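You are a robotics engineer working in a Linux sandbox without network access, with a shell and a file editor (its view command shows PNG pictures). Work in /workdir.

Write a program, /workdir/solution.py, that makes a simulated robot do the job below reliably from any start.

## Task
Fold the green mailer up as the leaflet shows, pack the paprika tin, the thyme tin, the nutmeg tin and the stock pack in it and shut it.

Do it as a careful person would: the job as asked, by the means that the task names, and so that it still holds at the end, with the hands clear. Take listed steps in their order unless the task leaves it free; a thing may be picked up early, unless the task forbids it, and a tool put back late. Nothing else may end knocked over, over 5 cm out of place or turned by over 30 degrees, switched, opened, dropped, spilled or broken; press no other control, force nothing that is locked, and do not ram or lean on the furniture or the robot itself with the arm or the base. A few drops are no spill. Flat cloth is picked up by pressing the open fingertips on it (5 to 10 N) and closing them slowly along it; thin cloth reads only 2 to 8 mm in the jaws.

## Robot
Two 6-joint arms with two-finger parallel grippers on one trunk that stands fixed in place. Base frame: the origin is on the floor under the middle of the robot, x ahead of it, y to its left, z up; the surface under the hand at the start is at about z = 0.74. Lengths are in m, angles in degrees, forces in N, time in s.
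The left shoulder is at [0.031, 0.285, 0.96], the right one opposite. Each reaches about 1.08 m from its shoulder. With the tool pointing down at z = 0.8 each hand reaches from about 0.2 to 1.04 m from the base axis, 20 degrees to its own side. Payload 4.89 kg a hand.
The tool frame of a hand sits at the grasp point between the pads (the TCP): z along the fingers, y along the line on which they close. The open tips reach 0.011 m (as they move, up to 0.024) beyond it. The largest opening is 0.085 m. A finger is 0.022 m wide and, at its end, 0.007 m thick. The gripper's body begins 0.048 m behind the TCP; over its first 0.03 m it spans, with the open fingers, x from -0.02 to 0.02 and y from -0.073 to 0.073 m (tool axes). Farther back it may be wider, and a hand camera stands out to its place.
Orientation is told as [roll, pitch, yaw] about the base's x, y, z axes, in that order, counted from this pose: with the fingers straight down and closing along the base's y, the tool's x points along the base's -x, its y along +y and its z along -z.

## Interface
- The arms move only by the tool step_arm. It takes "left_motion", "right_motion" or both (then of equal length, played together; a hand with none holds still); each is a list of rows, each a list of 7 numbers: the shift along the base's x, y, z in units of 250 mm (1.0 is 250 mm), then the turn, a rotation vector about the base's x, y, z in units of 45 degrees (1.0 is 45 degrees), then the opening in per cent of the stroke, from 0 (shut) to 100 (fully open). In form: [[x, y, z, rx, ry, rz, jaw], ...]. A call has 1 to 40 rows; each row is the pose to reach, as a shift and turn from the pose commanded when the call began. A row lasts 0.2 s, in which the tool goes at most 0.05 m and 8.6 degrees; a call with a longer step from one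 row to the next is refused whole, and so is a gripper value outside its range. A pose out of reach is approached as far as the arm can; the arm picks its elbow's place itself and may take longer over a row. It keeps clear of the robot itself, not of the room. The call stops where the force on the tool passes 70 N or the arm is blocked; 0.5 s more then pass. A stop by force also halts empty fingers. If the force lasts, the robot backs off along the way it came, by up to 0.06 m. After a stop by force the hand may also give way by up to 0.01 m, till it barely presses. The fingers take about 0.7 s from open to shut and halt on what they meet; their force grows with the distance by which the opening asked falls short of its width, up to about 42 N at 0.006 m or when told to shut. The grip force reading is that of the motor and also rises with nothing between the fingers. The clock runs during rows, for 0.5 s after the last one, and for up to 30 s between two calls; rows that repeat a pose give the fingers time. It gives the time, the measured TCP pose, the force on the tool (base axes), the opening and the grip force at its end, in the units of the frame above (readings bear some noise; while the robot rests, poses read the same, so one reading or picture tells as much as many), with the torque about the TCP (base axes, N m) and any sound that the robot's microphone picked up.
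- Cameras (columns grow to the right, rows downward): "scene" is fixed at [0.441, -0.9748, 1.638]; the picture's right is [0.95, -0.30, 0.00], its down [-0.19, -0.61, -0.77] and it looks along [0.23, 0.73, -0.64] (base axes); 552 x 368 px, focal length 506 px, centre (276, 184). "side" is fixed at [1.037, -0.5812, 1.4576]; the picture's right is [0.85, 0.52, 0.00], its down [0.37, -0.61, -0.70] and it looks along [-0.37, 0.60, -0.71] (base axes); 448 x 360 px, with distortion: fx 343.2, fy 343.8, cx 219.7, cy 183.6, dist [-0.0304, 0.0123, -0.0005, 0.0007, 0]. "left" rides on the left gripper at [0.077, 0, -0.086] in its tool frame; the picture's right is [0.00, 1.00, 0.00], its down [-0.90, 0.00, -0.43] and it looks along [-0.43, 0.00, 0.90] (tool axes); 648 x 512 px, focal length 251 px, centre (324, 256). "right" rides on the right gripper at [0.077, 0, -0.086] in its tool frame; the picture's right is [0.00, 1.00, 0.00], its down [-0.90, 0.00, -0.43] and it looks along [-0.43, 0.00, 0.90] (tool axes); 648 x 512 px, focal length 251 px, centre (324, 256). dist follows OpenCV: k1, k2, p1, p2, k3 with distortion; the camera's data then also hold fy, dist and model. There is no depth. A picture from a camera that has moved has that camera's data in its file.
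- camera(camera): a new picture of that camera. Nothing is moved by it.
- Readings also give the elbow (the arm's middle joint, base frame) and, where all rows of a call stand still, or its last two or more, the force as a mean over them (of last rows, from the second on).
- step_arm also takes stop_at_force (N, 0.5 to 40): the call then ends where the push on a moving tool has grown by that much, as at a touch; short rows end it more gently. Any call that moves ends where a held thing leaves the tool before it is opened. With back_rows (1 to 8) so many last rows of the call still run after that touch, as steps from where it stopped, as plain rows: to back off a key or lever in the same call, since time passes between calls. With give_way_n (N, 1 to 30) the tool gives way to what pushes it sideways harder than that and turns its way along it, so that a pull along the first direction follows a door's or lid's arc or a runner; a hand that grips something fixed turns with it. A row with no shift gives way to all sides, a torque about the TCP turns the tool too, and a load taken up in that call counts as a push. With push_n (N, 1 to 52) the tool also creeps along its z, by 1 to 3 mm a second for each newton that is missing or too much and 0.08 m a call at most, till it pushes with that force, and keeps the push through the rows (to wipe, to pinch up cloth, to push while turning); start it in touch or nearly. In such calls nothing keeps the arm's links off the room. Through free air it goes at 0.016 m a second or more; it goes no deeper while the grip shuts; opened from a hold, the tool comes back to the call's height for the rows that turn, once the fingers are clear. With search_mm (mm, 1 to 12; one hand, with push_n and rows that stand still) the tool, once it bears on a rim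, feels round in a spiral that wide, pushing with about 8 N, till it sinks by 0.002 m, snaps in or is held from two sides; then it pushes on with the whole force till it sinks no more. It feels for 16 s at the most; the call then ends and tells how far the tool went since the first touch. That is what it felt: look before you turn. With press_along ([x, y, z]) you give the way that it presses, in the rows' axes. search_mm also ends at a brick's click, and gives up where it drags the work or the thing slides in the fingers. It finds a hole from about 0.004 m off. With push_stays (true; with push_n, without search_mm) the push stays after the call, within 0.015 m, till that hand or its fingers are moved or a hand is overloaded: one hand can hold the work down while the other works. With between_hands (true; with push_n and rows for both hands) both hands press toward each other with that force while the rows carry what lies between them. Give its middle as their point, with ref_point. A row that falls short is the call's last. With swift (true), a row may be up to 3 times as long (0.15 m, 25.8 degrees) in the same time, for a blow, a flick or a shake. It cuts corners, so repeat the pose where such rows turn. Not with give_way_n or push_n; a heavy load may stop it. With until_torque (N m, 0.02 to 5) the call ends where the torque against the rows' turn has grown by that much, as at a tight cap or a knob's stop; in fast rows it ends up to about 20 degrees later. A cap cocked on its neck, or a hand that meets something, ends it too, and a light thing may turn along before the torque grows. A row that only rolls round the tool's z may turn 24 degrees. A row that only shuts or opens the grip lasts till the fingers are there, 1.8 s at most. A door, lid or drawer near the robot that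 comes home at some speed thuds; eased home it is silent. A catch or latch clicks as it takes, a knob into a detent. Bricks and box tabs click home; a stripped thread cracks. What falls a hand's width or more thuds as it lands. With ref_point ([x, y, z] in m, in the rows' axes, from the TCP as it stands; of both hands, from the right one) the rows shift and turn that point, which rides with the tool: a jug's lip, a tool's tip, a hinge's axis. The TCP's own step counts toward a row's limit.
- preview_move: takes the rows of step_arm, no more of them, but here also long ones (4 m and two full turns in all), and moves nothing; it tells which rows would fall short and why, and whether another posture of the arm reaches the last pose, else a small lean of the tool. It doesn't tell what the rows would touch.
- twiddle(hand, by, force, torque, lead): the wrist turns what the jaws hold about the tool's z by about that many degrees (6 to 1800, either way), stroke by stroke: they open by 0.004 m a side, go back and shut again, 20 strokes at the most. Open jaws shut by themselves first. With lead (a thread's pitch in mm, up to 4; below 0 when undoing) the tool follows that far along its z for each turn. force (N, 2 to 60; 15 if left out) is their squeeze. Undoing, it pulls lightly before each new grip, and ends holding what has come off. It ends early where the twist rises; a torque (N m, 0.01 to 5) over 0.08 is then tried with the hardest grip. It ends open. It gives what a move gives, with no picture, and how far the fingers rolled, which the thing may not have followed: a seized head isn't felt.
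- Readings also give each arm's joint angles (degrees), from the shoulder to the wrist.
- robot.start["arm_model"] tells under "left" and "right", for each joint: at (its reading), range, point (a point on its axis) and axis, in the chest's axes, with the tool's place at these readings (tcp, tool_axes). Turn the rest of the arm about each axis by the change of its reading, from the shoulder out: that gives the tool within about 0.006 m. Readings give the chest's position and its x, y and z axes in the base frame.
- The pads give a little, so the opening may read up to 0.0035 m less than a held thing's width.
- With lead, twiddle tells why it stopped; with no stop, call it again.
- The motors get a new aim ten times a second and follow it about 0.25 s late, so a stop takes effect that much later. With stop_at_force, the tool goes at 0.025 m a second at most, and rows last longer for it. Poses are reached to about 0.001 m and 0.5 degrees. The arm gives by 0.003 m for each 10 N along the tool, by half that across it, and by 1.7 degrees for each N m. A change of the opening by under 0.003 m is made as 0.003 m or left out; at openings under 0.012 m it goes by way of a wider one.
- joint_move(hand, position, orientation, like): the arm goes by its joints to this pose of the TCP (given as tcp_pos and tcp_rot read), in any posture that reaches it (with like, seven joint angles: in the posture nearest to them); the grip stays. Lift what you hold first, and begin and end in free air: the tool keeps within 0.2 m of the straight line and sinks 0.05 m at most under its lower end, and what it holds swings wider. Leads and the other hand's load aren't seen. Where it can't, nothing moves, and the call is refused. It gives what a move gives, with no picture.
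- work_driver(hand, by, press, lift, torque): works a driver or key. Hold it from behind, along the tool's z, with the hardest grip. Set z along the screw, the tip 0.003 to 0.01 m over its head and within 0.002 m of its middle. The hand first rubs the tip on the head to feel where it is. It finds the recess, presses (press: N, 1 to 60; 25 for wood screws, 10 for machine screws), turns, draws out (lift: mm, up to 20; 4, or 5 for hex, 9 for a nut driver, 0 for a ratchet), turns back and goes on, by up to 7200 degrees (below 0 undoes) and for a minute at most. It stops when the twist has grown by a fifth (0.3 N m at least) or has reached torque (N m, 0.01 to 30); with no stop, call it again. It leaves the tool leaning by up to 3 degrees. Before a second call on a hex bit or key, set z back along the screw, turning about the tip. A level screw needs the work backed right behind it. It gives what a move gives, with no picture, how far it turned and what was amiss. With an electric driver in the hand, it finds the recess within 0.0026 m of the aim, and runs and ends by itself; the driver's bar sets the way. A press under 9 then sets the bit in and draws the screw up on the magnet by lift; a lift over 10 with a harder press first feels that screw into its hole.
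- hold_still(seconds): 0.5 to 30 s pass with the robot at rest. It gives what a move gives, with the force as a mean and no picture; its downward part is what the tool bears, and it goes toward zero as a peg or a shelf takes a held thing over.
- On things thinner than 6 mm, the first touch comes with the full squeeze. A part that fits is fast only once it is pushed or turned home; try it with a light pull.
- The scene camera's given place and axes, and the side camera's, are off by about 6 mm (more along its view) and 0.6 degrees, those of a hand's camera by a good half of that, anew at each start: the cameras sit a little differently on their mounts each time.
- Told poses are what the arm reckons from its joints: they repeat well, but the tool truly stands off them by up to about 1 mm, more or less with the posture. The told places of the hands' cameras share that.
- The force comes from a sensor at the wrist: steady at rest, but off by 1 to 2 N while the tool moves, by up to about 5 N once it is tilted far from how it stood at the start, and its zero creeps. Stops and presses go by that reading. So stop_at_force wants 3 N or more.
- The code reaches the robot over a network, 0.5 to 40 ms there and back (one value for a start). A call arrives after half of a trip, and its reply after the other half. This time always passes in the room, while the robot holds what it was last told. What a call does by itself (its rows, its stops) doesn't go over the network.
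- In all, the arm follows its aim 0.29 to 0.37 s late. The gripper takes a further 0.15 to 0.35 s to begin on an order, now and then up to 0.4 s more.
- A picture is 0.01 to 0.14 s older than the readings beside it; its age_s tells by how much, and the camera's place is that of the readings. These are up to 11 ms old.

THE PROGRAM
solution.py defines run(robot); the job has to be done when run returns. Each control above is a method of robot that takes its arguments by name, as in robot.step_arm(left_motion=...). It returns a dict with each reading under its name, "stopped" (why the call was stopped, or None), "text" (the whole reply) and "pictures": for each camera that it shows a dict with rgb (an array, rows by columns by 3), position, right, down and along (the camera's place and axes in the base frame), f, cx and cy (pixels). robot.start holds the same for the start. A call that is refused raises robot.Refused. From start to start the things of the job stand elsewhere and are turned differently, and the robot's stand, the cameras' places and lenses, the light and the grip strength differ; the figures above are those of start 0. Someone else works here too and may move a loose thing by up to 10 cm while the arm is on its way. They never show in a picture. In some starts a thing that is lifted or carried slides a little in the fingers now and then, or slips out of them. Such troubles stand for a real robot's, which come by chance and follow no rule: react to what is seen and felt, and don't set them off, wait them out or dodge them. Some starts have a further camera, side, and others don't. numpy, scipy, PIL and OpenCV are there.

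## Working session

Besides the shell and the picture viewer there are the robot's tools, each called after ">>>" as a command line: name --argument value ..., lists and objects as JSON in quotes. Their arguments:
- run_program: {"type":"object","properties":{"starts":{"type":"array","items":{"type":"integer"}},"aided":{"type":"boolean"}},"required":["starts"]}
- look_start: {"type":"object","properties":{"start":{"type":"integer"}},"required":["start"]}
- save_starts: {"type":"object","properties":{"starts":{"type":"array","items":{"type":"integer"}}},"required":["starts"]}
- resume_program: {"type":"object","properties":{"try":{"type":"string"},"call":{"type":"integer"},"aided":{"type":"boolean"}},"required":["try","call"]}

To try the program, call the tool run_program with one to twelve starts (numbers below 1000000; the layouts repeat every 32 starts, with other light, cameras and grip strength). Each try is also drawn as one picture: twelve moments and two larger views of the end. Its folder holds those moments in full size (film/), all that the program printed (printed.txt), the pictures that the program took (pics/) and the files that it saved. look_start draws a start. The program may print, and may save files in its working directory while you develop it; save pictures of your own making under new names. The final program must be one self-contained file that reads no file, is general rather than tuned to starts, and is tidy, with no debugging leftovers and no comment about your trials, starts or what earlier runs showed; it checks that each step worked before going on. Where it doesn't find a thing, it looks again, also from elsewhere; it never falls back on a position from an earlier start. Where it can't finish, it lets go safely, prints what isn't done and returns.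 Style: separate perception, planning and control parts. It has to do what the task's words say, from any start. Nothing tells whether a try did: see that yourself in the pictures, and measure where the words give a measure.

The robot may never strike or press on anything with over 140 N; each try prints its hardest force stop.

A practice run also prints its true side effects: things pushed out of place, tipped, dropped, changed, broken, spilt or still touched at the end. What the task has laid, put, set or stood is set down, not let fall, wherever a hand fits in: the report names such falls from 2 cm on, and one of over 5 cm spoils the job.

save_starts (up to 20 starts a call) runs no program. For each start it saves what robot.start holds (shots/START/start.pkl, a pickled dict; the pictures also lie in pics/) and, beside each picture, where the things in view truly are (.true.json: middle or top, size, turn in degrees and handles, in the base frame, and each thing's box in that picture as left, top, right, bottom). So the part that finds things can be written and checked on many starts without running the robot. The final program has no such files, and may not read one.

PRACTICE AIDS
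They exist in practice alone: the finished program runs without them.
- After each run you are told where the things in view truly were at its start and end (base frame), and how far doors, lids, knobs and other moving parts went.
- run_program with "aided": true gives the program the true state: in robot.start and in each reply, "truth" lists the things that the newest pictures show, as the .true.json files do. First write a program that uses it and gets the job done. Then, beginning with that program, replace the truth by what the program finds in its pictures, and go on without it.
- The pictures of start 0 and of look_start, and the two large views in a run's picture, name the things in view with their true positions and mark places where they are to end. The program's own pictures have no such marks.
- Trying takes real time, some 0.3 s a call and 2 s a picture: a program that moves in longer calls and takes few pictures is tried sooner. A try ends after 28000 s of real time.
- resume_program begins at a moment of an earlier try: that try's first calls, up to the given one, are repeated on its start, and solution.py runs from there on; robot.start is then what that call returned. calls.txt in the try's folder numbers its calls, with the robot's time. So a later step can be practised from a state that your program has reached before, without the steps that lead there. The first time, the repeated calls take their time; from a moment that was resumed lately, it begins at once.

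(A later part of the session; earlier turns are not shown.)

```bash
cd /workdir && ls && wc -l solution.py src/*.py && cat build
```

```text
base.py
brief
build
cal.py
dev.py
e1.py
e2.py
e3.py
ed.py
geo.py
keep
lg
mock.py
model.py
mont.py
ortho_all.py
ortho_hands.py
pe.py
pics
pl.py
pv.py
pv_fit.py
pv_q.pkl
resume.py
runs
scan.py
shots
solution.py
src
start0
steps.py
t1.py
t2.py
t_flat.py
te.py
truth_tab.py
ts.py
tt.py
tv.py
  1715 solution.py
   214 src/1_geometry.py
   373 src/2_perception.py
   551 src/3_planning.py
   577 src/4_control.py
   123 src/devwrap.py
  3553 total
#!/bin/bash
# ./build            -> plain solution.py ;  ./build dev [python statements] -> with the logging wrapper
cd /workdir
cat src/1_geometry.py src/2_perception.py src/3_planning.py src/4_control.py > solution.py
if [ "$1" = dev ]; then cat src/devwrap.py >> solution.py; shift; for l in "$@"; do echo "$l" >> solution.py; done; fi
python3 -c "import ast;ast.parse(open('solution.py').read())"
```

```bash
cd /workdir && sed -n 1,520p solution.py
```

```text
"""Fold a roll-end mailer, pack three tins and a stock pack in it and shut it.

Lengths are in mm, angles in degrees and forces in N. The table frame has x to the robot's right,
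y away from it and z up from the table top. The mailer's frame lies in the middle of its floor,
with y toward the lid. A side is -1 (left) or +1 (right), for the mailer and for the hands alike.
"""
from contextlib import contextmanager, suppress
from dataclasses import dataclass, field, replace

import cv2
import numpy as np
from scipy.optimize import least_squares
from scipy.spatial.transform import Rotation

# ======================================================================================
# Geometry
# ======================================================================================

LEFT, RIGHT = -1, 1
SIDES = (LEFT, RIGHT)
NAME = {LEFT: "left", RIGHT: "right"}
X, Y, Z = np.eye(3)
TABLE_HEIGHT = 740.0
BASE_TO_TABLE = np.array([[0.0, -1, 0], [1, 0, 0], [0, 0, 1]])
OPEN = 85.0
CARD = 3.0
WORK_LINE = 15.0  # The mailer is worked on at this x, which keeps the left wrist off the wall.


class Failure(Exception):
    """A step could not be brought to its end."""


def vec(*values):
    return np.array(values, float)


def cos_sin(angle):
    return vec(np.cos(np.radians(angle)), np.sin(np.radians(angle)))


def turn(axis, angle):
    return cv2.Rodrigues(np.asarray(axis, float) * np.radians(angle))[0]


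def wrap(angle, period=360):
    return (angle + period / 2) % period - period / 2


def table_point(base_point):
    return BASE_TO_TABLE @ (1000 * np.asarray(base_point, float)) - TABLE_HEIGHT * Z


def tip_reach(opening):
    """How far the fingertips stand beyond the TCP at this opening."""
    return np.sqrt(57.5**2 - (opening / 2 - 5.7) ** 2) - 33.2


def attitude(spin=0.0, right=0.0, back=0.0):
    """Tool axes: upright with the jaws along x and the camera in front, then spun and leant."""
    upright = np.array([[0.0, -1, 0], [-1, 0, 0], [0, 0, -1]])
    return turn(X, -back) @ turn(Y, right) @ turn(Z, spin) @ upright


@dataclass(frozen=True)
class Frame:
    """A place and a turn on the table top."""

    x: float = 0.0
    y: float = 0.0
    yaw: float = 0.0

    @property
    def axes(self):
        return turn(Z, self.yaw)

    @property
    def origin(self):
        return vec(self.x, self.y, 0)

    def outward(self, points):
        return np.asarray(points, float) @ self.axes.T + self.origin

    def inward(self, points):
        return (np.asarray(points, float) - self.origin) @ self.axes


# ---- The die-cut blank ----------------------------------------------------------------

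@dataclass(frozen=True)
class Panel:
    """A convex piece of the flat blank; a positive fold about its crease raises it."""

    outline: list
    parent: str = None
    crease: tuple = None
    axis: tuple = None


def blank_pattern():
    def band(half_width, start, end):
        return [(-half_width, start), (half_width, start), (half_width, end), (-half_width, end)]

    tuck = [(88, 231.5), (88, 266), (83, 278), (70, 284)]
    panels = {
        "floor": Panel(band(103.3, -59, 59)),
        "front wall": Panel(band(100, -117, -59), "floor", (0, -59), (-1, 0)),
        "back wall": Panel(band(100, 59, 117), "floor", (0, 59), (1, 0)),
        "lid": Panel(band(92, 117, 231.5), "back wall", (0, 117), (1, 0)),
        "tuck": Panel(tuck + [(-x, y) for x, y in tuck[::-1]], "lid", (0, 231.5), (1, 0)),
    }
    ear = [(100, 63), (151, 63), (155, 67), (155, 100), (132, 113), (100, 115)]
    flaps = {
        "front ear": ("front wall", [(x, -y) for x, y in ear]),
        "back ear": ("back wall", ear),
        "outer wall": ("floor", [(103.3, -60), (161.4, -60), (161.4, 60), (103.3, 60)]),
        "wall top": ("outer wall", [(161.4, -56), (168.1, -56), (168.1, 56), (161.4, 56)]),
        "inner wall": ("wall top", [(168.1, -56), (224.5, -53.5), (224.5, 53.5), (168.1, 56)]),
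        "wing": ("lid", [(92, 120), (104, 123), (114, 130), (126, 144), (141, 168), (141, 208), (92, 225)]),
    }
    for side in SIDES:
        for name, (parent, outline) in flaps.items():
            outline = [(side * x, y) for x, y in outline]
            parent = part(side, parent) if parent in flaps else parent
            panels[part(side, name)] = Panel(outline, parent, (outline[0][0], 0), (0, -side))
    return panels


def part(side, name):
    return f"{NAME[side]} {name}"


PANELS = blank_pattern()


@dataclass(frozen=True)
class Mailer:
    """Where the mailer lies and how far each crease is folded."""

    frame: Frame = Frame()
    folds: dict = field(default_factory=dict)

    def fold(self, name):
        return self.folds.get(name, 0.0)

    def folded(self, changes):
        return replace(self, folds={**self.folds, **changes})

    def placements(self):
        """For each panel, the rotation and shift that take it from the pattern to the table frame."""
        placed = {"floor": (self.frame.axes, self.frame.origin + CARD / 2 * Z)}
        for name, panel in PANELS.items():
            if panel.parent:
                rotation, shift = placed[panel.parent]
                own, crease = turn((*panel.axis, 0), self.fold(name)), vec(*panel.crease, 0)
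                placed[name] = (rotation @ own, rotation @ (crease - own @ crease) + shift)
        return placed

    def corners(self):
        """The corners of each panel's slab."""
        return [np.array([(x, y, z) for x, y in PANELS[name].outline for z in (-CARD / 2, CARD / 2)])
                @ rotation.T + shift for name, (rotation, shift) in self.placements().items()]


# ---- The things to pack ---------------------------------------------------------------

STOCK = "stock pack"
# The range of each thing's hue, and its least saturation.
COLOURS = {"paprika tin": (-15, 15, 0.3), "nutmeg tin": (17, 35, 0.27), "thyme tin": (-115, -25, 0.14), STOCK: (36, 58, 0.4)}
TIN_SIZE, STOCK_SIZE = vec(48, 48, 20), vec(64, 32, 19)


@dataclass(frozen=True)
class Footprint:
    """A rectangle on the table, grown by a radius."""

    frame: Frame
    half: tuple
    radius: float = 0.0

    def gap(self, points):
        """The least distance from these points to it; below 0 for one inside."""
        beyond = np.abs(self.frame.inward(points)[:, :2]) - self.half
        return np.min(np.linalg.norm(np.maximum(beyond, 0), axis=1) + np.minimum(beyond.max(axis=1), 0)) - self.radius


@dataclass(frozen=True)
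class Thing:
    """A tin or the stock pack, whose long side lies along its frame's x. It is sure if its whole outline was seen."""

    name: str
    frame: Frame
    sure: bool = False

    @property
    def size(self):
        return STOCK_SIZE if self.name == STOCK else TIN_SIZE

    @property
    def place(self):
        return vec(self.frame.x, self.frame.y)

    @property
    def footprint(self):
        if self.name == STOCK:
            return Footprint(self.frame, self.size[:2] / 2)
        return Footprint(self.frame, (0, 0), self.size[0] / 2)

    def corners(self, foot=0.0):
        if self.name == STOCK:
            rim = [self.size[:2] / 2 * (x, y) for x in np.linspace(-1, 1, 7) for y in (-1, 0, 1)]
        else:
            rim = [self.size[0] / 2 * cos_sin(angle) for angle in range(0, 360, 12)]
        return self.frame.outward([(*point, foot + z) for z in (0, self.size[2]) for point in rim])


# ======================================================================================
# Perception
# ======================================================================================

# The part of a hand camera's picture that the open gripper hides, in units of the focal length.
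GRIPPER_SHADOW = [(0, 0.65), (0.41, 0.65), (0.28, 0.35), (0.29, 0.12), (0.51, 0.12), (0.66, 0.35),
                  (0.94, 0.44), (1.6, 0.95), (1.6, 1.5), (0, 1.5)]


class View:
    """One picture of a hand camera. Its trim corrects how that camera sits on its mount."""

    def __init__(self, side, picture, trim):
        self.side, self.trim = side, trim
        self.position = table_point(picture["position"])
        self.axes = np.array([picture[key] for key in ("right", "down", "along")]) @ BASE_TO_TABLE.T
        self.focal = vec(picture["f"], picture.get("fy", picture["f"]))
        self.middle = vec(picture["cx"], picture["cy"]) - 0.5
        self.distortion = picture.get("dist")
        rgb = cv2.GaussianBlur(np.asarray(picture["rgb"], np.float32), (0, 0), 0.6)
        self.clear = np.zeros(rgb.shape[:2], np.float32)
        self.clear[3:-3, 3:-3] = 1
        for side in SIDES:
            shadow = np.array(GRIPPER_SHADOW) * (side, 1) * self.focal + self.middle
            cv2.fillPoly(self.clear, [np.round(shadow).astype(np.int32)], 0)
        self.rgb = self._balanced(rgb)
        red, green, blue = cv2.split(self.rgb)
        self.excess = np.minimum(green - red, 4 * (green - blue) + 20)
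        self.tint = self.excess / (green + red + 20)
        self.green = np.clip((self.tint - 0.1) / 0.12, 0, 1)

    def _balanced(self, rgb):
        """The picture with the colour cast of its bright, pale parts taken out."""
        pixels = rgb[::4, ::4][self.clear[::4, ::4] > 0]
        pale = pixels[pixels.min(axis=1) >= np.percentile(pixels.min(axis=1), 70)]
        white = np.median(pale, axis=0) + 1
        return rgb * (white.mean() / white)

    @property
    def eye(self):
        return self.position + self.trim[:3] @ self.axes

    def project(self, points):
        axes = cv2.Rodrigues(np.radians(self.trim[3:]))[0] @ self.axes
        local = (np.asarray(points, float) - self.eye) @ axes.T
        flat = local[..., :2] / np.maximum(local[..., 2:], 1.0)
        if self.distortion is not None:
            k1, k2, p1, p2, k3 = self.distortion
            x, y = np.clip(flat[..., 0], -2, 2), np.clip(flat[..., 1], -2, 2)
            r2 = x * x + y * y
            radial = 1 + r2 * (k1 + r2 * (k2 + r2 * k3))
            flat = np.stack([x * radial + 2 * p1 * x * y + p2 * (r2 + 2 * x * x),
                             y * radial + 2 * p2 * x * y + p1 * (r2 + 2 * y * y)], axis=-1)
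        return np.clip(flat * self.focal + self.middle, -5000, 5000)

    def scale(self, point):
        """Pixels for each mm at this point."""
        return self.focal[0] / ((point - self.eye) @ self.axes[2])

    def hue_mask(self, name):
        """The pixels that have the colour of this thing."""
        rgb = cv2.GaussianBlur(self.rgb, (0, 0), 0.8)
        hue, _, value = cv2.split(cv2.cvtColor(rgb, cv2.COLOR_RGB2HSV))
        low, high, least = COLOURS[name]
        vivid = value - rgb.min(axis=2) > least * (value + 12)
        return (vivid & (wrap(hue) > low) & (wrap(hue) < high)) * self.clear


def sample(image, pixels):
    """The image's values at a two-dimensional array of pixel places; 0 outside of it."""
    return cv2.remap(image, pixels.astype(np.float32), None, cv2.INTER_LINEAR)


def table_grid(xs, ys, z=0.0):
    x, y = np.meshgrid(xs, ys)
    return np.stack([x, y, np.full(x.shape, z)], axis=-1)


def fused(views, images, points, default=0.0):
    """The mean of the images at these points, over the views that show them."""
    total, weight = 0.2 * default, 0.2
    for view, image in zip(views, images):
        pixels = view.project(points)
        seen = sample(view.clear, pixels)
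        total, weight = total + seen * sample(image, pixels), weight + seen
    return total / weight


# ---- The table's front edge -----------------------------------------------------------

def find_table_edge(views):
    """A frame on the table's front edge: the straight line where the floor gives way to the top."""
    xs, ys = np.arange(-450.0, 451, 10), np.arange(380.0, 700)
    best_score, best = 0.03, None
    for yaw in np.arange(-4, 4.1, 0.25):
        points = Frame(yaw=yaw).outward(table_grid(xs, ys))
        steps = []
        for view in views:
            pixels = view.project(points)
            usable = cv2.erode(sample(view.clear * (view.green < 0.3), pixels), np.ones((17, 1))) > 0.99
            light = np.log(sample(view.rgb.min(axis=2), pixels) + 10)
            kernel = np.float32([[-1], [-1], [-2], [-3], [-4], [0], [4], [3], [2], [1], [1]]) / 11
            steps.append(np.where(usable, np.clip(cv2.filter2D(light, -1, kernel), -0.4, 0.4), np.nan))
        steps = np.hstack(steps)
        scores = np.nansum(steps, axis=1) / (np.isfinite(steps).sum(axis=1) + 40)
        if scores.max() > best_score:
            best_score, best = scores.max(), (ys[scores.argmax()], yaw)
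    return best and Frame(*Frame(yaw=best[1]).outward((WORK_LINE, best[0], 0))[:2], best[1])


# ---- The mailer -----------------------------------------------------------------------

def half_planes(outline):
    """Outward normals and offsets of a convex outline's sides."""
    corners = np.array(outline, float)
    normals = (np.roll(corners, -1, axis=0) - corners)[:, ::-1] * (1, -1)
    normals /= np.linalg.norm(normals, axis=1, keepdims=True)
    normals *= np.sign(np.sum(normals * (corners - corners.mean(axis=0)), axis=1, keepdims=True))
    return normals, np.sum(normals * corners, axis=1)


BOUNDS = [half_planes(panel.outline) for panel in PANELS.values()]


def within(index, points, margin=0.0):
    normals, offsets = BOUNDS[index]
    return np.all(points[..., :2] @ normals.T < offsets + margin, axis=-1)


def rim_samples(spacing=6.0):
    """Points along all panels' rims: panel number, place, outward normal, and whether the rim is cut."""
    owners, places, normals = [], [], []
    for index, panel in enumerate(PANELS.values()):
        corners = np.array(panel.outline, float)
        for start, end, normal in zip(corners, np.roll(corners, -1, axis=0), BOUNDS[index][0]):
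            count = max(1, round(np.linalg.norm(end - start) / spacing))
            for share in (np.arange(count) + 0.5) / count:
                owners.append(index)
                places.append((*(start + share * (end - start)), 0))
                normals.append((*normal, 0))
    places, normals = np.array(places), np.array(normals)
    creased = np.any([within(index, places + 0.8 * normals) for index in range(len(PANELS))], axis=0)
    return np.array(owners), places, normals, ~creased


RIM_OWNER, RIM_PLACE, RIM_NORMAL, RIM_CUT = rim_samples()


def stacked_placements(mailer):
    placed = mailer.placements()
    return np.array([placed[name][0] for name in PANELS]), np.array([placed[name][1] for name in PANELS])


def place_points(placements, owners, points):
    rotations, shifts = placements
    return np.einsum("nij,nj->ni", rotations[owners], points) + shifts[owners]


@dataclass
class Rim:
    """The rim points at which a view should show green giving way to another colour."""

    view: View
    owners: np.ndarray
    points: np.ndarray
    normals: np.ndarray
    seen_at: np.ndarray = None
    found: np.ndarray = None

    def misses(self, placements):
        """How far, in pixels, the model's rim lies from the rim that was seen."""
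        pixels = self.view.project(place_points(placements, self.owners, self.points))
        return np.sum((pixels - self.seen_at) * self.normals, axis=1)[self.found]


def visible_rim(mailer, view):
    rotations, shifts = placements = stacked_placements(mailer)
    eyes = np.einsum("nji,nj->ni", rotations, view.eye - shifts)
    points = RIM_PLACE + np.outer(np.sign(eyes[RIM_OWNER, 2]), CARD / 2 * Z)
    places = place_points(placements, RIM_OWNER, points)
    pixels = view.project(places)
    along = view.project(place_points(placements, RIM_OWNER, points + np.cross(Z, RIM_NORMAL))) - pixels
    across = view.project(place_points(placements, RIM_OWNER, points + RIM_NORMAL)) - pixels
    normals = along[:, ::-1] * (1, -1) / (np.linalg.norm(along, axis=1, keepdims=True) + 1e-9)
    normals *= np.sign(np.sum(normals * across, axis=1, keepdims=True))

    sight = eyes[RIM_OWNER] - points
    distance = np.linalg.norm(sight, axis=1)
    usable = np.abs(sight[:, 2]) > 0.12 * distance
    for index, eye in enumerate(eyes):
        local = (places - shifts[index]) @ rotations[index]
        beyond = local[:, 2] * eye[2] < 0
        crossing = local + (eye - local) * (local[:, 2:] / (local[:, 2:] - eye[2] + 1e-9))
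        usable &= ~(beyond & within(index, crossing, 1.5) & (RIM_OWNER != index))

    silhouette = np.zeros(view.clear.shape, np.uint8)
    for corners in mailer.corners():
        cv2.fillConvexPoly(silhouette, cv2.convexHull(np.round(view.project(corners)).astype(np.int32)), 1)
    on_outline = sample(silhouette, (pixels + 3.5 * normals)[None])[0] == 0
    cut_width = CARD * np.sum(sight * RIM_NORMAL, axis=1) / distance**2 * view.focal[0]
    usable &= on_outline | (RIM_CUT & (cut_width > 1.0))
    usable &= sample(view.clear, pixels[None])[0] > 0.99
    return Rim(view, RIM_OWNER[usable], points[usable], normals[usable], pixels[usable])


def traced_rim(mailer, view, reach):
    """The visible rim, each point moved to the nearest end of the green within so many pixels."""
    rim = visible_rim(mailer, view)
    rim.found = np.zeros(len(rim.owners), bool)
    if len(rim.owners):
        offsets = np.arange(-reach - 3, reach + 3.1, 0.5)
        pixels = rim.seen_at[:, None] + offsets[None, :, None] * rim.normals[:, None]
        tint, excess = sample(view.tint, pixels), sample(view.excess, pixels)
        inside = np.maximum(tint[:, 2:-10], tint[:, :-12])
        outside = np.min([tint[:, 8:-4], tint[:, 10:-2], tint[:, 12:]], axis=0)
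        drop = excess[:, 4:-8] - excess[:, 8:-4]
        peak = (drop >= np.roll(drop, 1, axis=1)) & (drop >= np.roll(drop, -1, axis=1))
        peak[:, [0, -1]] = False
        ends = peak & (drop > 3) & (inside > 0.15) & (outside < 0.62 * inside)
        merit = ends * np.sqrt(np.abs(drop)) / (1 + (offsets[6:-6] / reach) ** 2)
        best, rows = np.clip(merit.argmax(axis=1), 1, drop.shape[1] - 2), np.arange(len(drop))
        before, top, after = (drop[rows, best + k] for k in (-1, 0, 1))
        shift = offsets[6:-6][best] + 0.25 * (after - before) / np.maximum(2 * top - before - after, 1e-3)
        rim.found = ends.any(axis=1)
        rim.seen_at = rim.seen_at + (shift * rim.found)[:, None] * rim.normals
    return rim


def rim_evidence(mailer, views, names=None, reach=2):
    """How many rim points of these panels the views bear out, and how many they should show."""
    wanted = [index for index, name in enumerate(PANELS) if names is None or name in names]
    found = np.concatenate([rim.found[np.isin(rim.owners, wanted)]
                            for rim in (traced_rim(mailer, view, reach) for view in views)])
    return found.sum(), len(found)


def agreement(mailer, views, names=None):
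    found, expected = rim_evidence(mailer, views, names)
    return found / (expected + 1)


def support(mailer, views, names=None, reach=2):
    """The rim points that are borne out count for a fit, and the others against it."""
    found, expected = rim_evidence(mailer, views, names, reach)
    return found - 0.45 * expected


def best_fit(mailers, views):
    return max(mailers, key=lambda mailer: support(mailer, views))


def refine(mailer, views, creases=(), trims=(), reaches=(10, 6, 4, 3)):
    """Fit the mailer's place, these creases and, in place, these camera trims to the rims seen."""
    start = np.concatenate([[mailer.frame.x, mailer.frame.y, mailer.frame.yaw],
                            [mailer.fold(name) for name in creases], *trims])
    spread = np.concatenate([[20, 20, 10], np.full(len(creases), 6), *([4, 4, 4, 0.6, 0.6, 0.6] for _ in trims)])

    def unpack(values):
        for number, trim in enumerate(trims):
            trim[:] = values[3 + len(creases) + 6 * number:][:6]
        return Mailer(Frame(*values[:3]), {**mailer.folds, **dict(zip(creases, values[3:]))})

    def residuals(values, rims):
        placements = stacked_placements(unpack(values))
        return np.concatenate([rim.misses(placements) for rim in rims] + [0.5 * (values - start) / spread])

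    values = start
    for reach in reaches:
        rims = [traced_rim(unpack(values), view, reach) for view in views]
        values = least_squares(residuals, values, args=(rims,), loss="cauchy", f_scale=reach / 4,
                               x_scale=spread, max_nfev=12).x
    return unpack(values)


def carried_by(name):
    """This panel and all that hang on it."""
    return [name] + [child for other, panel in PANELS.items() if panel.parent == name for child in carried_by(other)]


def scan_crease(mailer, views, name, low, high):
    """The mailer with this crease at the fold, between low and high, that suits the views best."""
    folds = np.arange(low, high + 1, 2.0 if len(carried_by(name)) > 3 else 4.0)
    merits = [support(mailer.folded({name: fold}), views, carried_by(name), reach=3) for fold in folds]
    merits = np.convolve(merits, [0.25, 0.5, 0.25], "same")
    return mailer.folded({name: float(folds[merits.argmax()])})


def follow(mailer, views, ranges):
    """The mailer after some work on it: each crease of ranges may now be folded anywhere within its range."""
    scanned = mailer = refine(mailer, views, reaches=(10, 6))
    for name, (low, high) in ranges.items():
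        scanned = scan_crease(scanned, views, name, low, high)
    fits = [refine(start, views, list(ranges), reaches=(6, 4, 3)) for start in [scanned] + [mailer] * bool(ranges)]
    return best_fit([fit.folded({name: np.clip(fit.fold(name), low - 4, high + 4) for name, (low, high) in ranges.items()})
                     for fit in fits], views)


def search(mailer, views, span, yaw_span):
    """Look for the mailer, folded as it is, within these spans of its last place and turn."""
    lattice = table_grid(np.arange(-220.0, 221, 20), np.arange(-110.0, 281, 20)).reshape(-1, 3)
    owners, spots = np.nonzero([within(index, lattice, -2) for index in range(len(PANELS))])
    body = place_points(stacked_placements(replace(mailer, frame=Frame())), owners, lattice[spots])
    greens = [cv2.GaussianBlur(view.green, (0, 0), 2) for view in views]
```

```bash
cd /workdir && sed -n 520,1140p solution.py | cut -c1-200 | head -330
```

```text
    def best_near(frame, span, step, yaw):
        offsets = np.arange(-span, span + 1, step)
        origins = table_grid(frame.x + offsets, frame.y + offsets).reshape(-1, 1, 3)
        cover = fused(views, greens, origins + body @ turn(Z, yaw).T, default=0.5).mean(axis=1)
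        return cover.max(), Frame(*origins[cover.argmax(), 0, :2], wrap(yaw))

    def best_first(candidates):
        return [frame for _, frame in sorted(candidates, key=lambda candidate: -candidate[0])]

    yaws = mailer.frame.yaw + np.arange(-yaw_span, yaw_span + 1, 9)
    coarse = best_first(best_near(mailer.frame, span, 18, yaw) for yaw in yaws)[:5]
    fine = [best_first(best_near(frame, 16, 4, frame.yaw + more) for more in range(-6, 7, 2))[0] for frame in coarse]
    return best_fit([refine(replace(mailer, frame=frame), views) for frame in fine], views)


# ---- The things to pack ---------------------------------------------------------------

DIRECTIONS = np.array([cos_sin(angle) for angle in range(0, 360, 10)])


def find_thing(name, views, xs, ys, foot=0.0):
    """The thing of this name as it lies within a region of the table, or None."""
    masks = [view.hue_mask(name) for view in views]
    grid = table_grid(np.arange(*xs, 4.0), np.arange(*ys, 4.0), foot + 14)
    share = fused(views, masks, grid).astype(np.float32)
    score = cv2.GaussianBlur(share, (0, 0), 2.5) - cv2.GaussianBlur(share, (0, 0), 12)
    peaks = (score == cv2.dilate(score, np.ones((15, 15)))) & (score > 0.2)
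    spots = grid[peaks][np.argsort(-score[peaks])[:4]]
    return max((fit_thing(name, views, masks, spot, foot) for spot in spots), key=lambda thing: thing.sure, default=None)


def fit_thing(name, views, masks, spot, foot):
    outlines = [(view, blob_extents(view, mask, spot)) for view, mask in zip(views, masks)]
    outlines = [(view, extents) for view, extents in outlines if extents is not None]
    if not outlines:
        return Thing(name, Frame(*spot[:2]))

    def residuals(values):
        """A blob covers the thing's top, and as much of its side as is not lost in the shade."""
        corners, misses = Thing(name, Frame(*values)).corners(foot), []
        for view, extents in outlines:
            bottom, top = (reach.max(axis=0) for reach in np.split(view.project(corners) @ DIRECTIONS.T, 2))
            misses.append((extents - np.clip(extents, top, np.maximum(top, bottom))) / view.scale(spot))
        return np.concatenate(misses)

    yaws = (-60, -15, 30, 75) if name == STOCK else (0,)
    fit = min((least_squares(residuals, [*spot[:2], yaw], loss="cauchy", f_scale=1.5, max_nfev=40) for yaw in yaws),
              key=lambda result: result.cost)
    misfit = np.abs(fit.fun).reshape(len(outlines), -1).mean(axis=1).min()
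    return Thing(name, Frame(*fit.x[:2], wrap(fit.x[2], 180) if name == STOCK else 0.0), misfit < 1.5)


def blob_extents(view, mask, spot):
    """How far the coloured blob at this spot reaches in each direction, or None if it is not all in view."""
    pixel, radius = view.project(spot), 24 * view.scale(spot)
    ring = view.project(spot + 40 * np.c_[DIRECTIONS, np.zeros(len(DIRECTIONS))])
    if sample(view.clear, ring[None]).min() < 0.99:
        return None
    size = max(2, round(radius / 5))
    solid = cv2.morphologyEx(mask.astype(np.uint8), cv2.MORPH_CLOSE, np.ones((3, 3)))
    cores = cv2.morphologyEx(solid, cv2.MORPH_OPEN, np.ones((size, size)))
    _, labels, _, middles = cv2.connectedComponentsWithStats(cores)
    near = [label for label, middle in enumerate(middles) if label and np.linalg.norm(middle - pixel) < 1.1 * radius]
    rows, columns = np.nonzero(np.isin(labels, near))
    if len(rows) < 0.5 * radius**2:
        return None
    return (np.c_[columns, rows] @ DIRECTIONS.T).max(axis=0) + 0.3


# ======================================================================================
# Planning
# ======================================================================================

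BALL = 5.5  # Shut fingertips are nearly a ball, whose middle lies so far up the fingers.


@dataclass(frozen=True)
class Pose:
    """A hand's TCP, its tool axes and the opening of its jaws."""

    point: np.ndarray
    axes: np.ndarray
    opening: float

    def on(self, frame):
        return Pose(frame.outward(self.point), frame.axes @ self.axes, self.opening)

    def shifted(self, x=0.0, y=0.0, z=0.0):
        return replace(self, point=self.point + (x, y, z))

    def withdrawn(self, distance):
        return replace(self, point=self.point - distance * self.axes[:, 2])

    def opened(self, opening):
        return replace(self, opening=min(max(opening, 0.0), OPEN))


@dataclass(frozen=True)
class Stroke:
    """Poses passed in one go, at so many mm and degrees a row; it may end at a force or with a pause."""

    poses: list
    step: float = 40.0
    swing: float = 8.0
    dwell: float = 0.0
    stop: float = None

    def on(self, frame):
        return replace(self, poses=[pose.on(frame) for pose in self.poses])


@dataclass(frozen=True)
class Hold:
    """A hand that comes straight down from a height and keeps the mailer pressed on the table."""

    side: int
    touch: Pose
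    height: float
    force: float = 35.0


def tip(point, axes, opening=0.0, inset=0.0):
    """The pose that brings the fingertips' middle, or a point so far up the fingers, to this point."""
    return Pose(vec(*point) - (tip_reach(opening) - inset) * axes[:, 2], axes, opening)


def ball(point, axes):
    return tip(point, axes, inset=BALL)


def rows_along(aims, paths, step, swing):
    """The rows that take one or both hands from their aims through their paths, in step with each other."""
    rows, last = [], {side: aims[side] for side in paths}
    for index in range(max(map(len, paths.values()))):
        goals = {side: path[min(index, len(path) - 1)] for side, path in paths.items()}
        shifts = {side: goals[side].point - last[side].point for side in paths}
        turns = {side: Rotation.from_matrix(goals[side].axes @ last[side].axes.T).as_rotvec() for side in paths}
        count = int(np.ceil(max(1, *(np.linalg.norm(shift) / step for shift in shifts.values()),
                                *(np.degrees(np.linalg.norm(angle)) / swing for angle in turns.values()))))
        rows += [{side: Pose(last[side].point + share * shifts[side],
                             Rotation.from_rotvec(share * turns[side]).as_matrix() @ last[side].axes,
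                             goals[side].opening) for side in paths} for share in np.arange(1, count + 1) / count]
        last = goals
    return rows


# ---- Places to look from --------------------------------------------------------------

def table_lookout(side, number):
    """Poses high over the table, in the table frame."""
    x, y, z, spin, lean = [(270, 730, 250, 90, -20), (190, 690, 250, -40, 0), (220, 580, 260, 0, 0),
                           (250, 790, 250, 30, -5)][number]
    return tip((side * x, y, z), attitude(side * spin, side * lean), OPEN)


LOOKOUTS = [((215, -20, 150), 0, 35, -8), ((235, 10, 200), 0, 25, 0), ((190, -45, 190), 0, 25, -10),
            ((200, 40, 140), -70, 0, 0), ((115, 10, 110), 0, 0, 0), ((135, 40, 130), 90, 0, 0)]


def mailer_lookout(side, number=0):
    """Poses beside the mailer, in its frame. Each step starts and ends at the first one.

    The last three, spun to different sides, show how the camera sits on its mount.
    """
    (x, y, z), spin, lean, back = LOOKOUTS[number]
    return tip((side * x, y, z), attitude(side * spin, side * lean, back), OPEN)


# ---- Sliding the blank ----------------------------------------------------------------

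@dataclass(frozen=True)
class Berth:
    """How the mailer is to lie at the table's edge, and where the two hands press to slide it there."""

    overhang: float
    pivot: np.ndarray
    radius: float
    slack: float

    def goal(self, edge):
        return Frame(*edge.outward((0, self.overhang, 0))[:2], edge.yaw)

    def reached(self, frame, edge):
        ends = self.goal(edge).inward(frame.outward([(side * self.radius, 0, 0) for side in SIDES]))
        return np.abs(ends[:, 1]).max() < self.slack and abs(ends[:, 0].mean()) < 15 and ends[1, 0] > 0

    def pull(self, frame, edge):
        """The frames through which one pull takes the mailer; it is turned only near its goal."""
        start, end = frame.outward(self.pivot), self.goal(edge).outward(self.pivot)
        limit = 56 if np.linalg.norm(end - start) < 60 else 6
        angle = np.clip(wrap(edge.yaw - frame.yaw), -limit, limit)
        shares = np.linspace(0, 1, 7)
        return [Frame(*(start + share * (end - start) - turn(Z, yaw) @ self.pivot)[:2], yaw)
                for share, yaw in zip(shares, frame.yaw + shares * angle)]

    def pressing_poses(self, side, frames):
        middle = (frames[0].yaw + frames[-1].yaw) / 2
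        return [tip(frame.outward(self.pivot) + (*side * self.radius * cos_sin(frame.yaw - middle), CARD),
                    attitude(frame.yaw - middle), 24) for frame in frames]

    def sweep(self, frame, edge):
        """All the frames through which the mailer will pass."""
        frames = [frame]
        while not self.reached(frames[-1], edge):
            frames += self.pull(frames[-1], edge)[1:]
        return frames


BLANK_AT_EDGE = Berth(80, vec(0, 40, 0), 105, 4.5)
FRONT_WALL_OVER_EDGE = Berth(80, vec(0, 5, 0), 170, 16)
SIDE_FLAPS_OVER_EDGE = Berth(34, vec(0, 2, 0), 170, 4.0)
BOX_YAW = 5.0  # The folded box stands askew, so that the wrist which folds the tuck is not stretched straight.


# ---- Holding it down ------------------------------------------------------------------

def floor_hold(side):
    return Hold(side, tip((side * 40, -12, CARD), attitude(side * 90, side * 22)), 95)


def rim_hold(side, y=-25):
    return Hold(side, ball((side * 100.5, y, 66.5), attitude(0, side * 40)), 40, 30)


SHUTTING_HOLD = rim_hold(RIGHT, -39)  # Near the front, where the wing comes down last.

LID_HOLD = Hold(LEFT, tip((-25, -10, CARD), attitude(0, 0, -25), OPEN), 40, 25)
FLAP_HOLD = Hold(LEFT, tip((-150, -25, CARD), attitude(-90, -35), 45), 90)
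FRONT_WALL_HOLD = Hold(LEFT, tip((-35, 12, CARD), attitude(0, 0, -8), OPEN), 95)


# ---- Back wall and front wall ---------------------------------------------------------

def behind_back_wall(fold, radius, x, axes):
    c, s = cos_sin(fold)
    return ball((x, 59 + radius * c + 13 * s, 1.5 + radius * s - 13 * c), axes)


def behind_lid(fold, x=66):
    axes = attitude(np.interp(fold, [15, 90], [-90, 0]), np.interp(fold, [15, 90], [70, 50]),
                    np.interp(fold, [15, 100], [0, 5]))
    return behind_back_wall(fold, np.interp(fold, [15, 60], [205, 196]), x, axes)


def seesaw():
    """The left hand tips the blank over the table's edge, and the right one slips under the lid's end."""
    def presser(z, y=-108):
        return tip((-40, y, z), attitude(-90))

    def lifter(x, z):
        return ball((x, 266, z), attitude(-90, 70))

    approach = {LEFT: [presser(70), presser(14)],
                RIGHT: [tip((190, 150, 100), attitude(-45, 45)), lifter(120, 42)]}
    return approach, [(LEFT, Stroke([presser(-5)], step=4)),
                      (RIGHT, Stroke([lifter(108, 27), lifter(66, 27)], step=15)),
                      (LEFT, Stroke([presser(8)], step=3)),
                      (LEFT, Stroke([presser(45, -95)]))]


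def lid_lift():
    """From under the lid's end, the right hand swings lid and back wall up, and lets them sink back."""
    return [Stroke([behind_lid(fold) for fold in (15, 22, 30, 45, 60, 75, 90, 100, 110)], step=30),
            Stroke([behind_lid(fold) for fold in (90, 70, 55, 42, 34)] + [behind_lid(34, 200)]),
            Stroke([tip((220, 120, 140), attitude(-30, 50))])]


def back_wall_fold(rest, top):
    """The right hand leans the lid forward, runs down to the back wall and creases that hard."""
    def on_wall(fold, right=30, back=10):
        return behind_back_wall(fold, np.interp(fold, [150, 175], [47, 43]), -20, attitude(0, right, back))

    start = min(rest, 85) - 10
    return [Stroke([tip((230, 120, 160), attitude(-20, 50)), behind_lid(start, 200)]),
            Stroke([behind_lid(fold) for fold in np.linspace(start, 122, 7)]),
            Stroke([behind_back_wall(122, 190, 55, attitude(0, 40, 10)),
                    behind_back_wall(121, 100, 30, attitude(0, 35, 10)), on_wall(118, back=15)], step=30),
            Stroke([on_wall(fold) for fold in np.linspace(130, top, 4)], step=8, dwell=6),
            Stroke([on_wall(fold, 35, back) for fold, back in ((130, 10), (115, 15), (100, 22), (76, 30))], step=20),
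            Stroke([tip((120, 110, 90), attitude(0, 40, 15)), tip((230, 80, 120), attitude(0, 35))])]


def front_wall_fold(rest, top):
    """The right hand wedges up the overhanging front wall by its edge, and folds it far over."""
    axes = attitude(0, 12, -25)

    def on_wall(fold):
        outward, inward = cos_sin(180 - fold), cos_sin(90 - fold)
        if fold < 65:
            place = 58 * outward - 1.5 * inward - 10 * cos_sin(25) + 10 * cos_sin(-65)
        else:
            place = 48 * outward - np.interp(fold, [65, 90, 125, 155], [11.5, 13, 11.8, 7]) * inward
        return ball((62, place[0] - 59, place[1] + 1.5), axes)

    start = max(0, rest - 20)
    down = [tip((100, -134, 90), axes), tip((62, -134, 25), axes)]
    if start == 0:
        down += [tip((62, -134, -33), axes), on_wall(0).shifted(z=-18)]
    return [Stroke(down, step=30),
            Stroke([on_wall(fold) for fold in np.linspace(start, 120, 13)], step=8),
            Stroke([on_wall(fold) for fold in np.linspace(128, top, 4)], step=10, dwell=6),
            Stroke([on_wall(fold) for fold in range(135, 60, -15)], step=20),
            Stroke([tip((120, -110, 100), axes)])]


def wall_nudge(end):
    """The right hand pushes a sagging front (-1) or back (+1) wall upright again."""
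    axes = attitude(0, 45, 25) if end > 0 else attitude(0, 25, -10)

    def at(x, y):
        return tip((x, end * y, 45), axes, inset=3).shifted(*(-end * 11 * axes[:, 0]))

    return [Stroke([tip((190, end * 95, 70), axes), at(150, 90), at(78, 85)]),
            Stroke([at(78, 58)], step=8, dwell=1),
            Stroke([at(78, 85), at(170, 90)], step=25)]


# ---- Ears and side walls --------------------------------------------------------------

def ear_fold(side, end, top):
    """One hand sweeps the front (-1) or back (+1) ear of its side far in over the floor."""
    def on_ear(fold):
        c, s = cos_sin(fold)
        x, y = vec(100, -61) + 40 * vec(c, s) + (1.5 + 7 * abs(s) + 11 * abs(c)) * vec(s, -c)
        if end > 0:
            axes = attitude(0, side * np.interp(fold, [70, 120], [50, 15]), np.interp(fold, [25, 60], [0, -22]))
        else:
            axes = attitude(0, side * np.interp(fold, [30, 120], [35, 15]))
        return tip((side * x, -end * y, 20), axes, inset=4)
```

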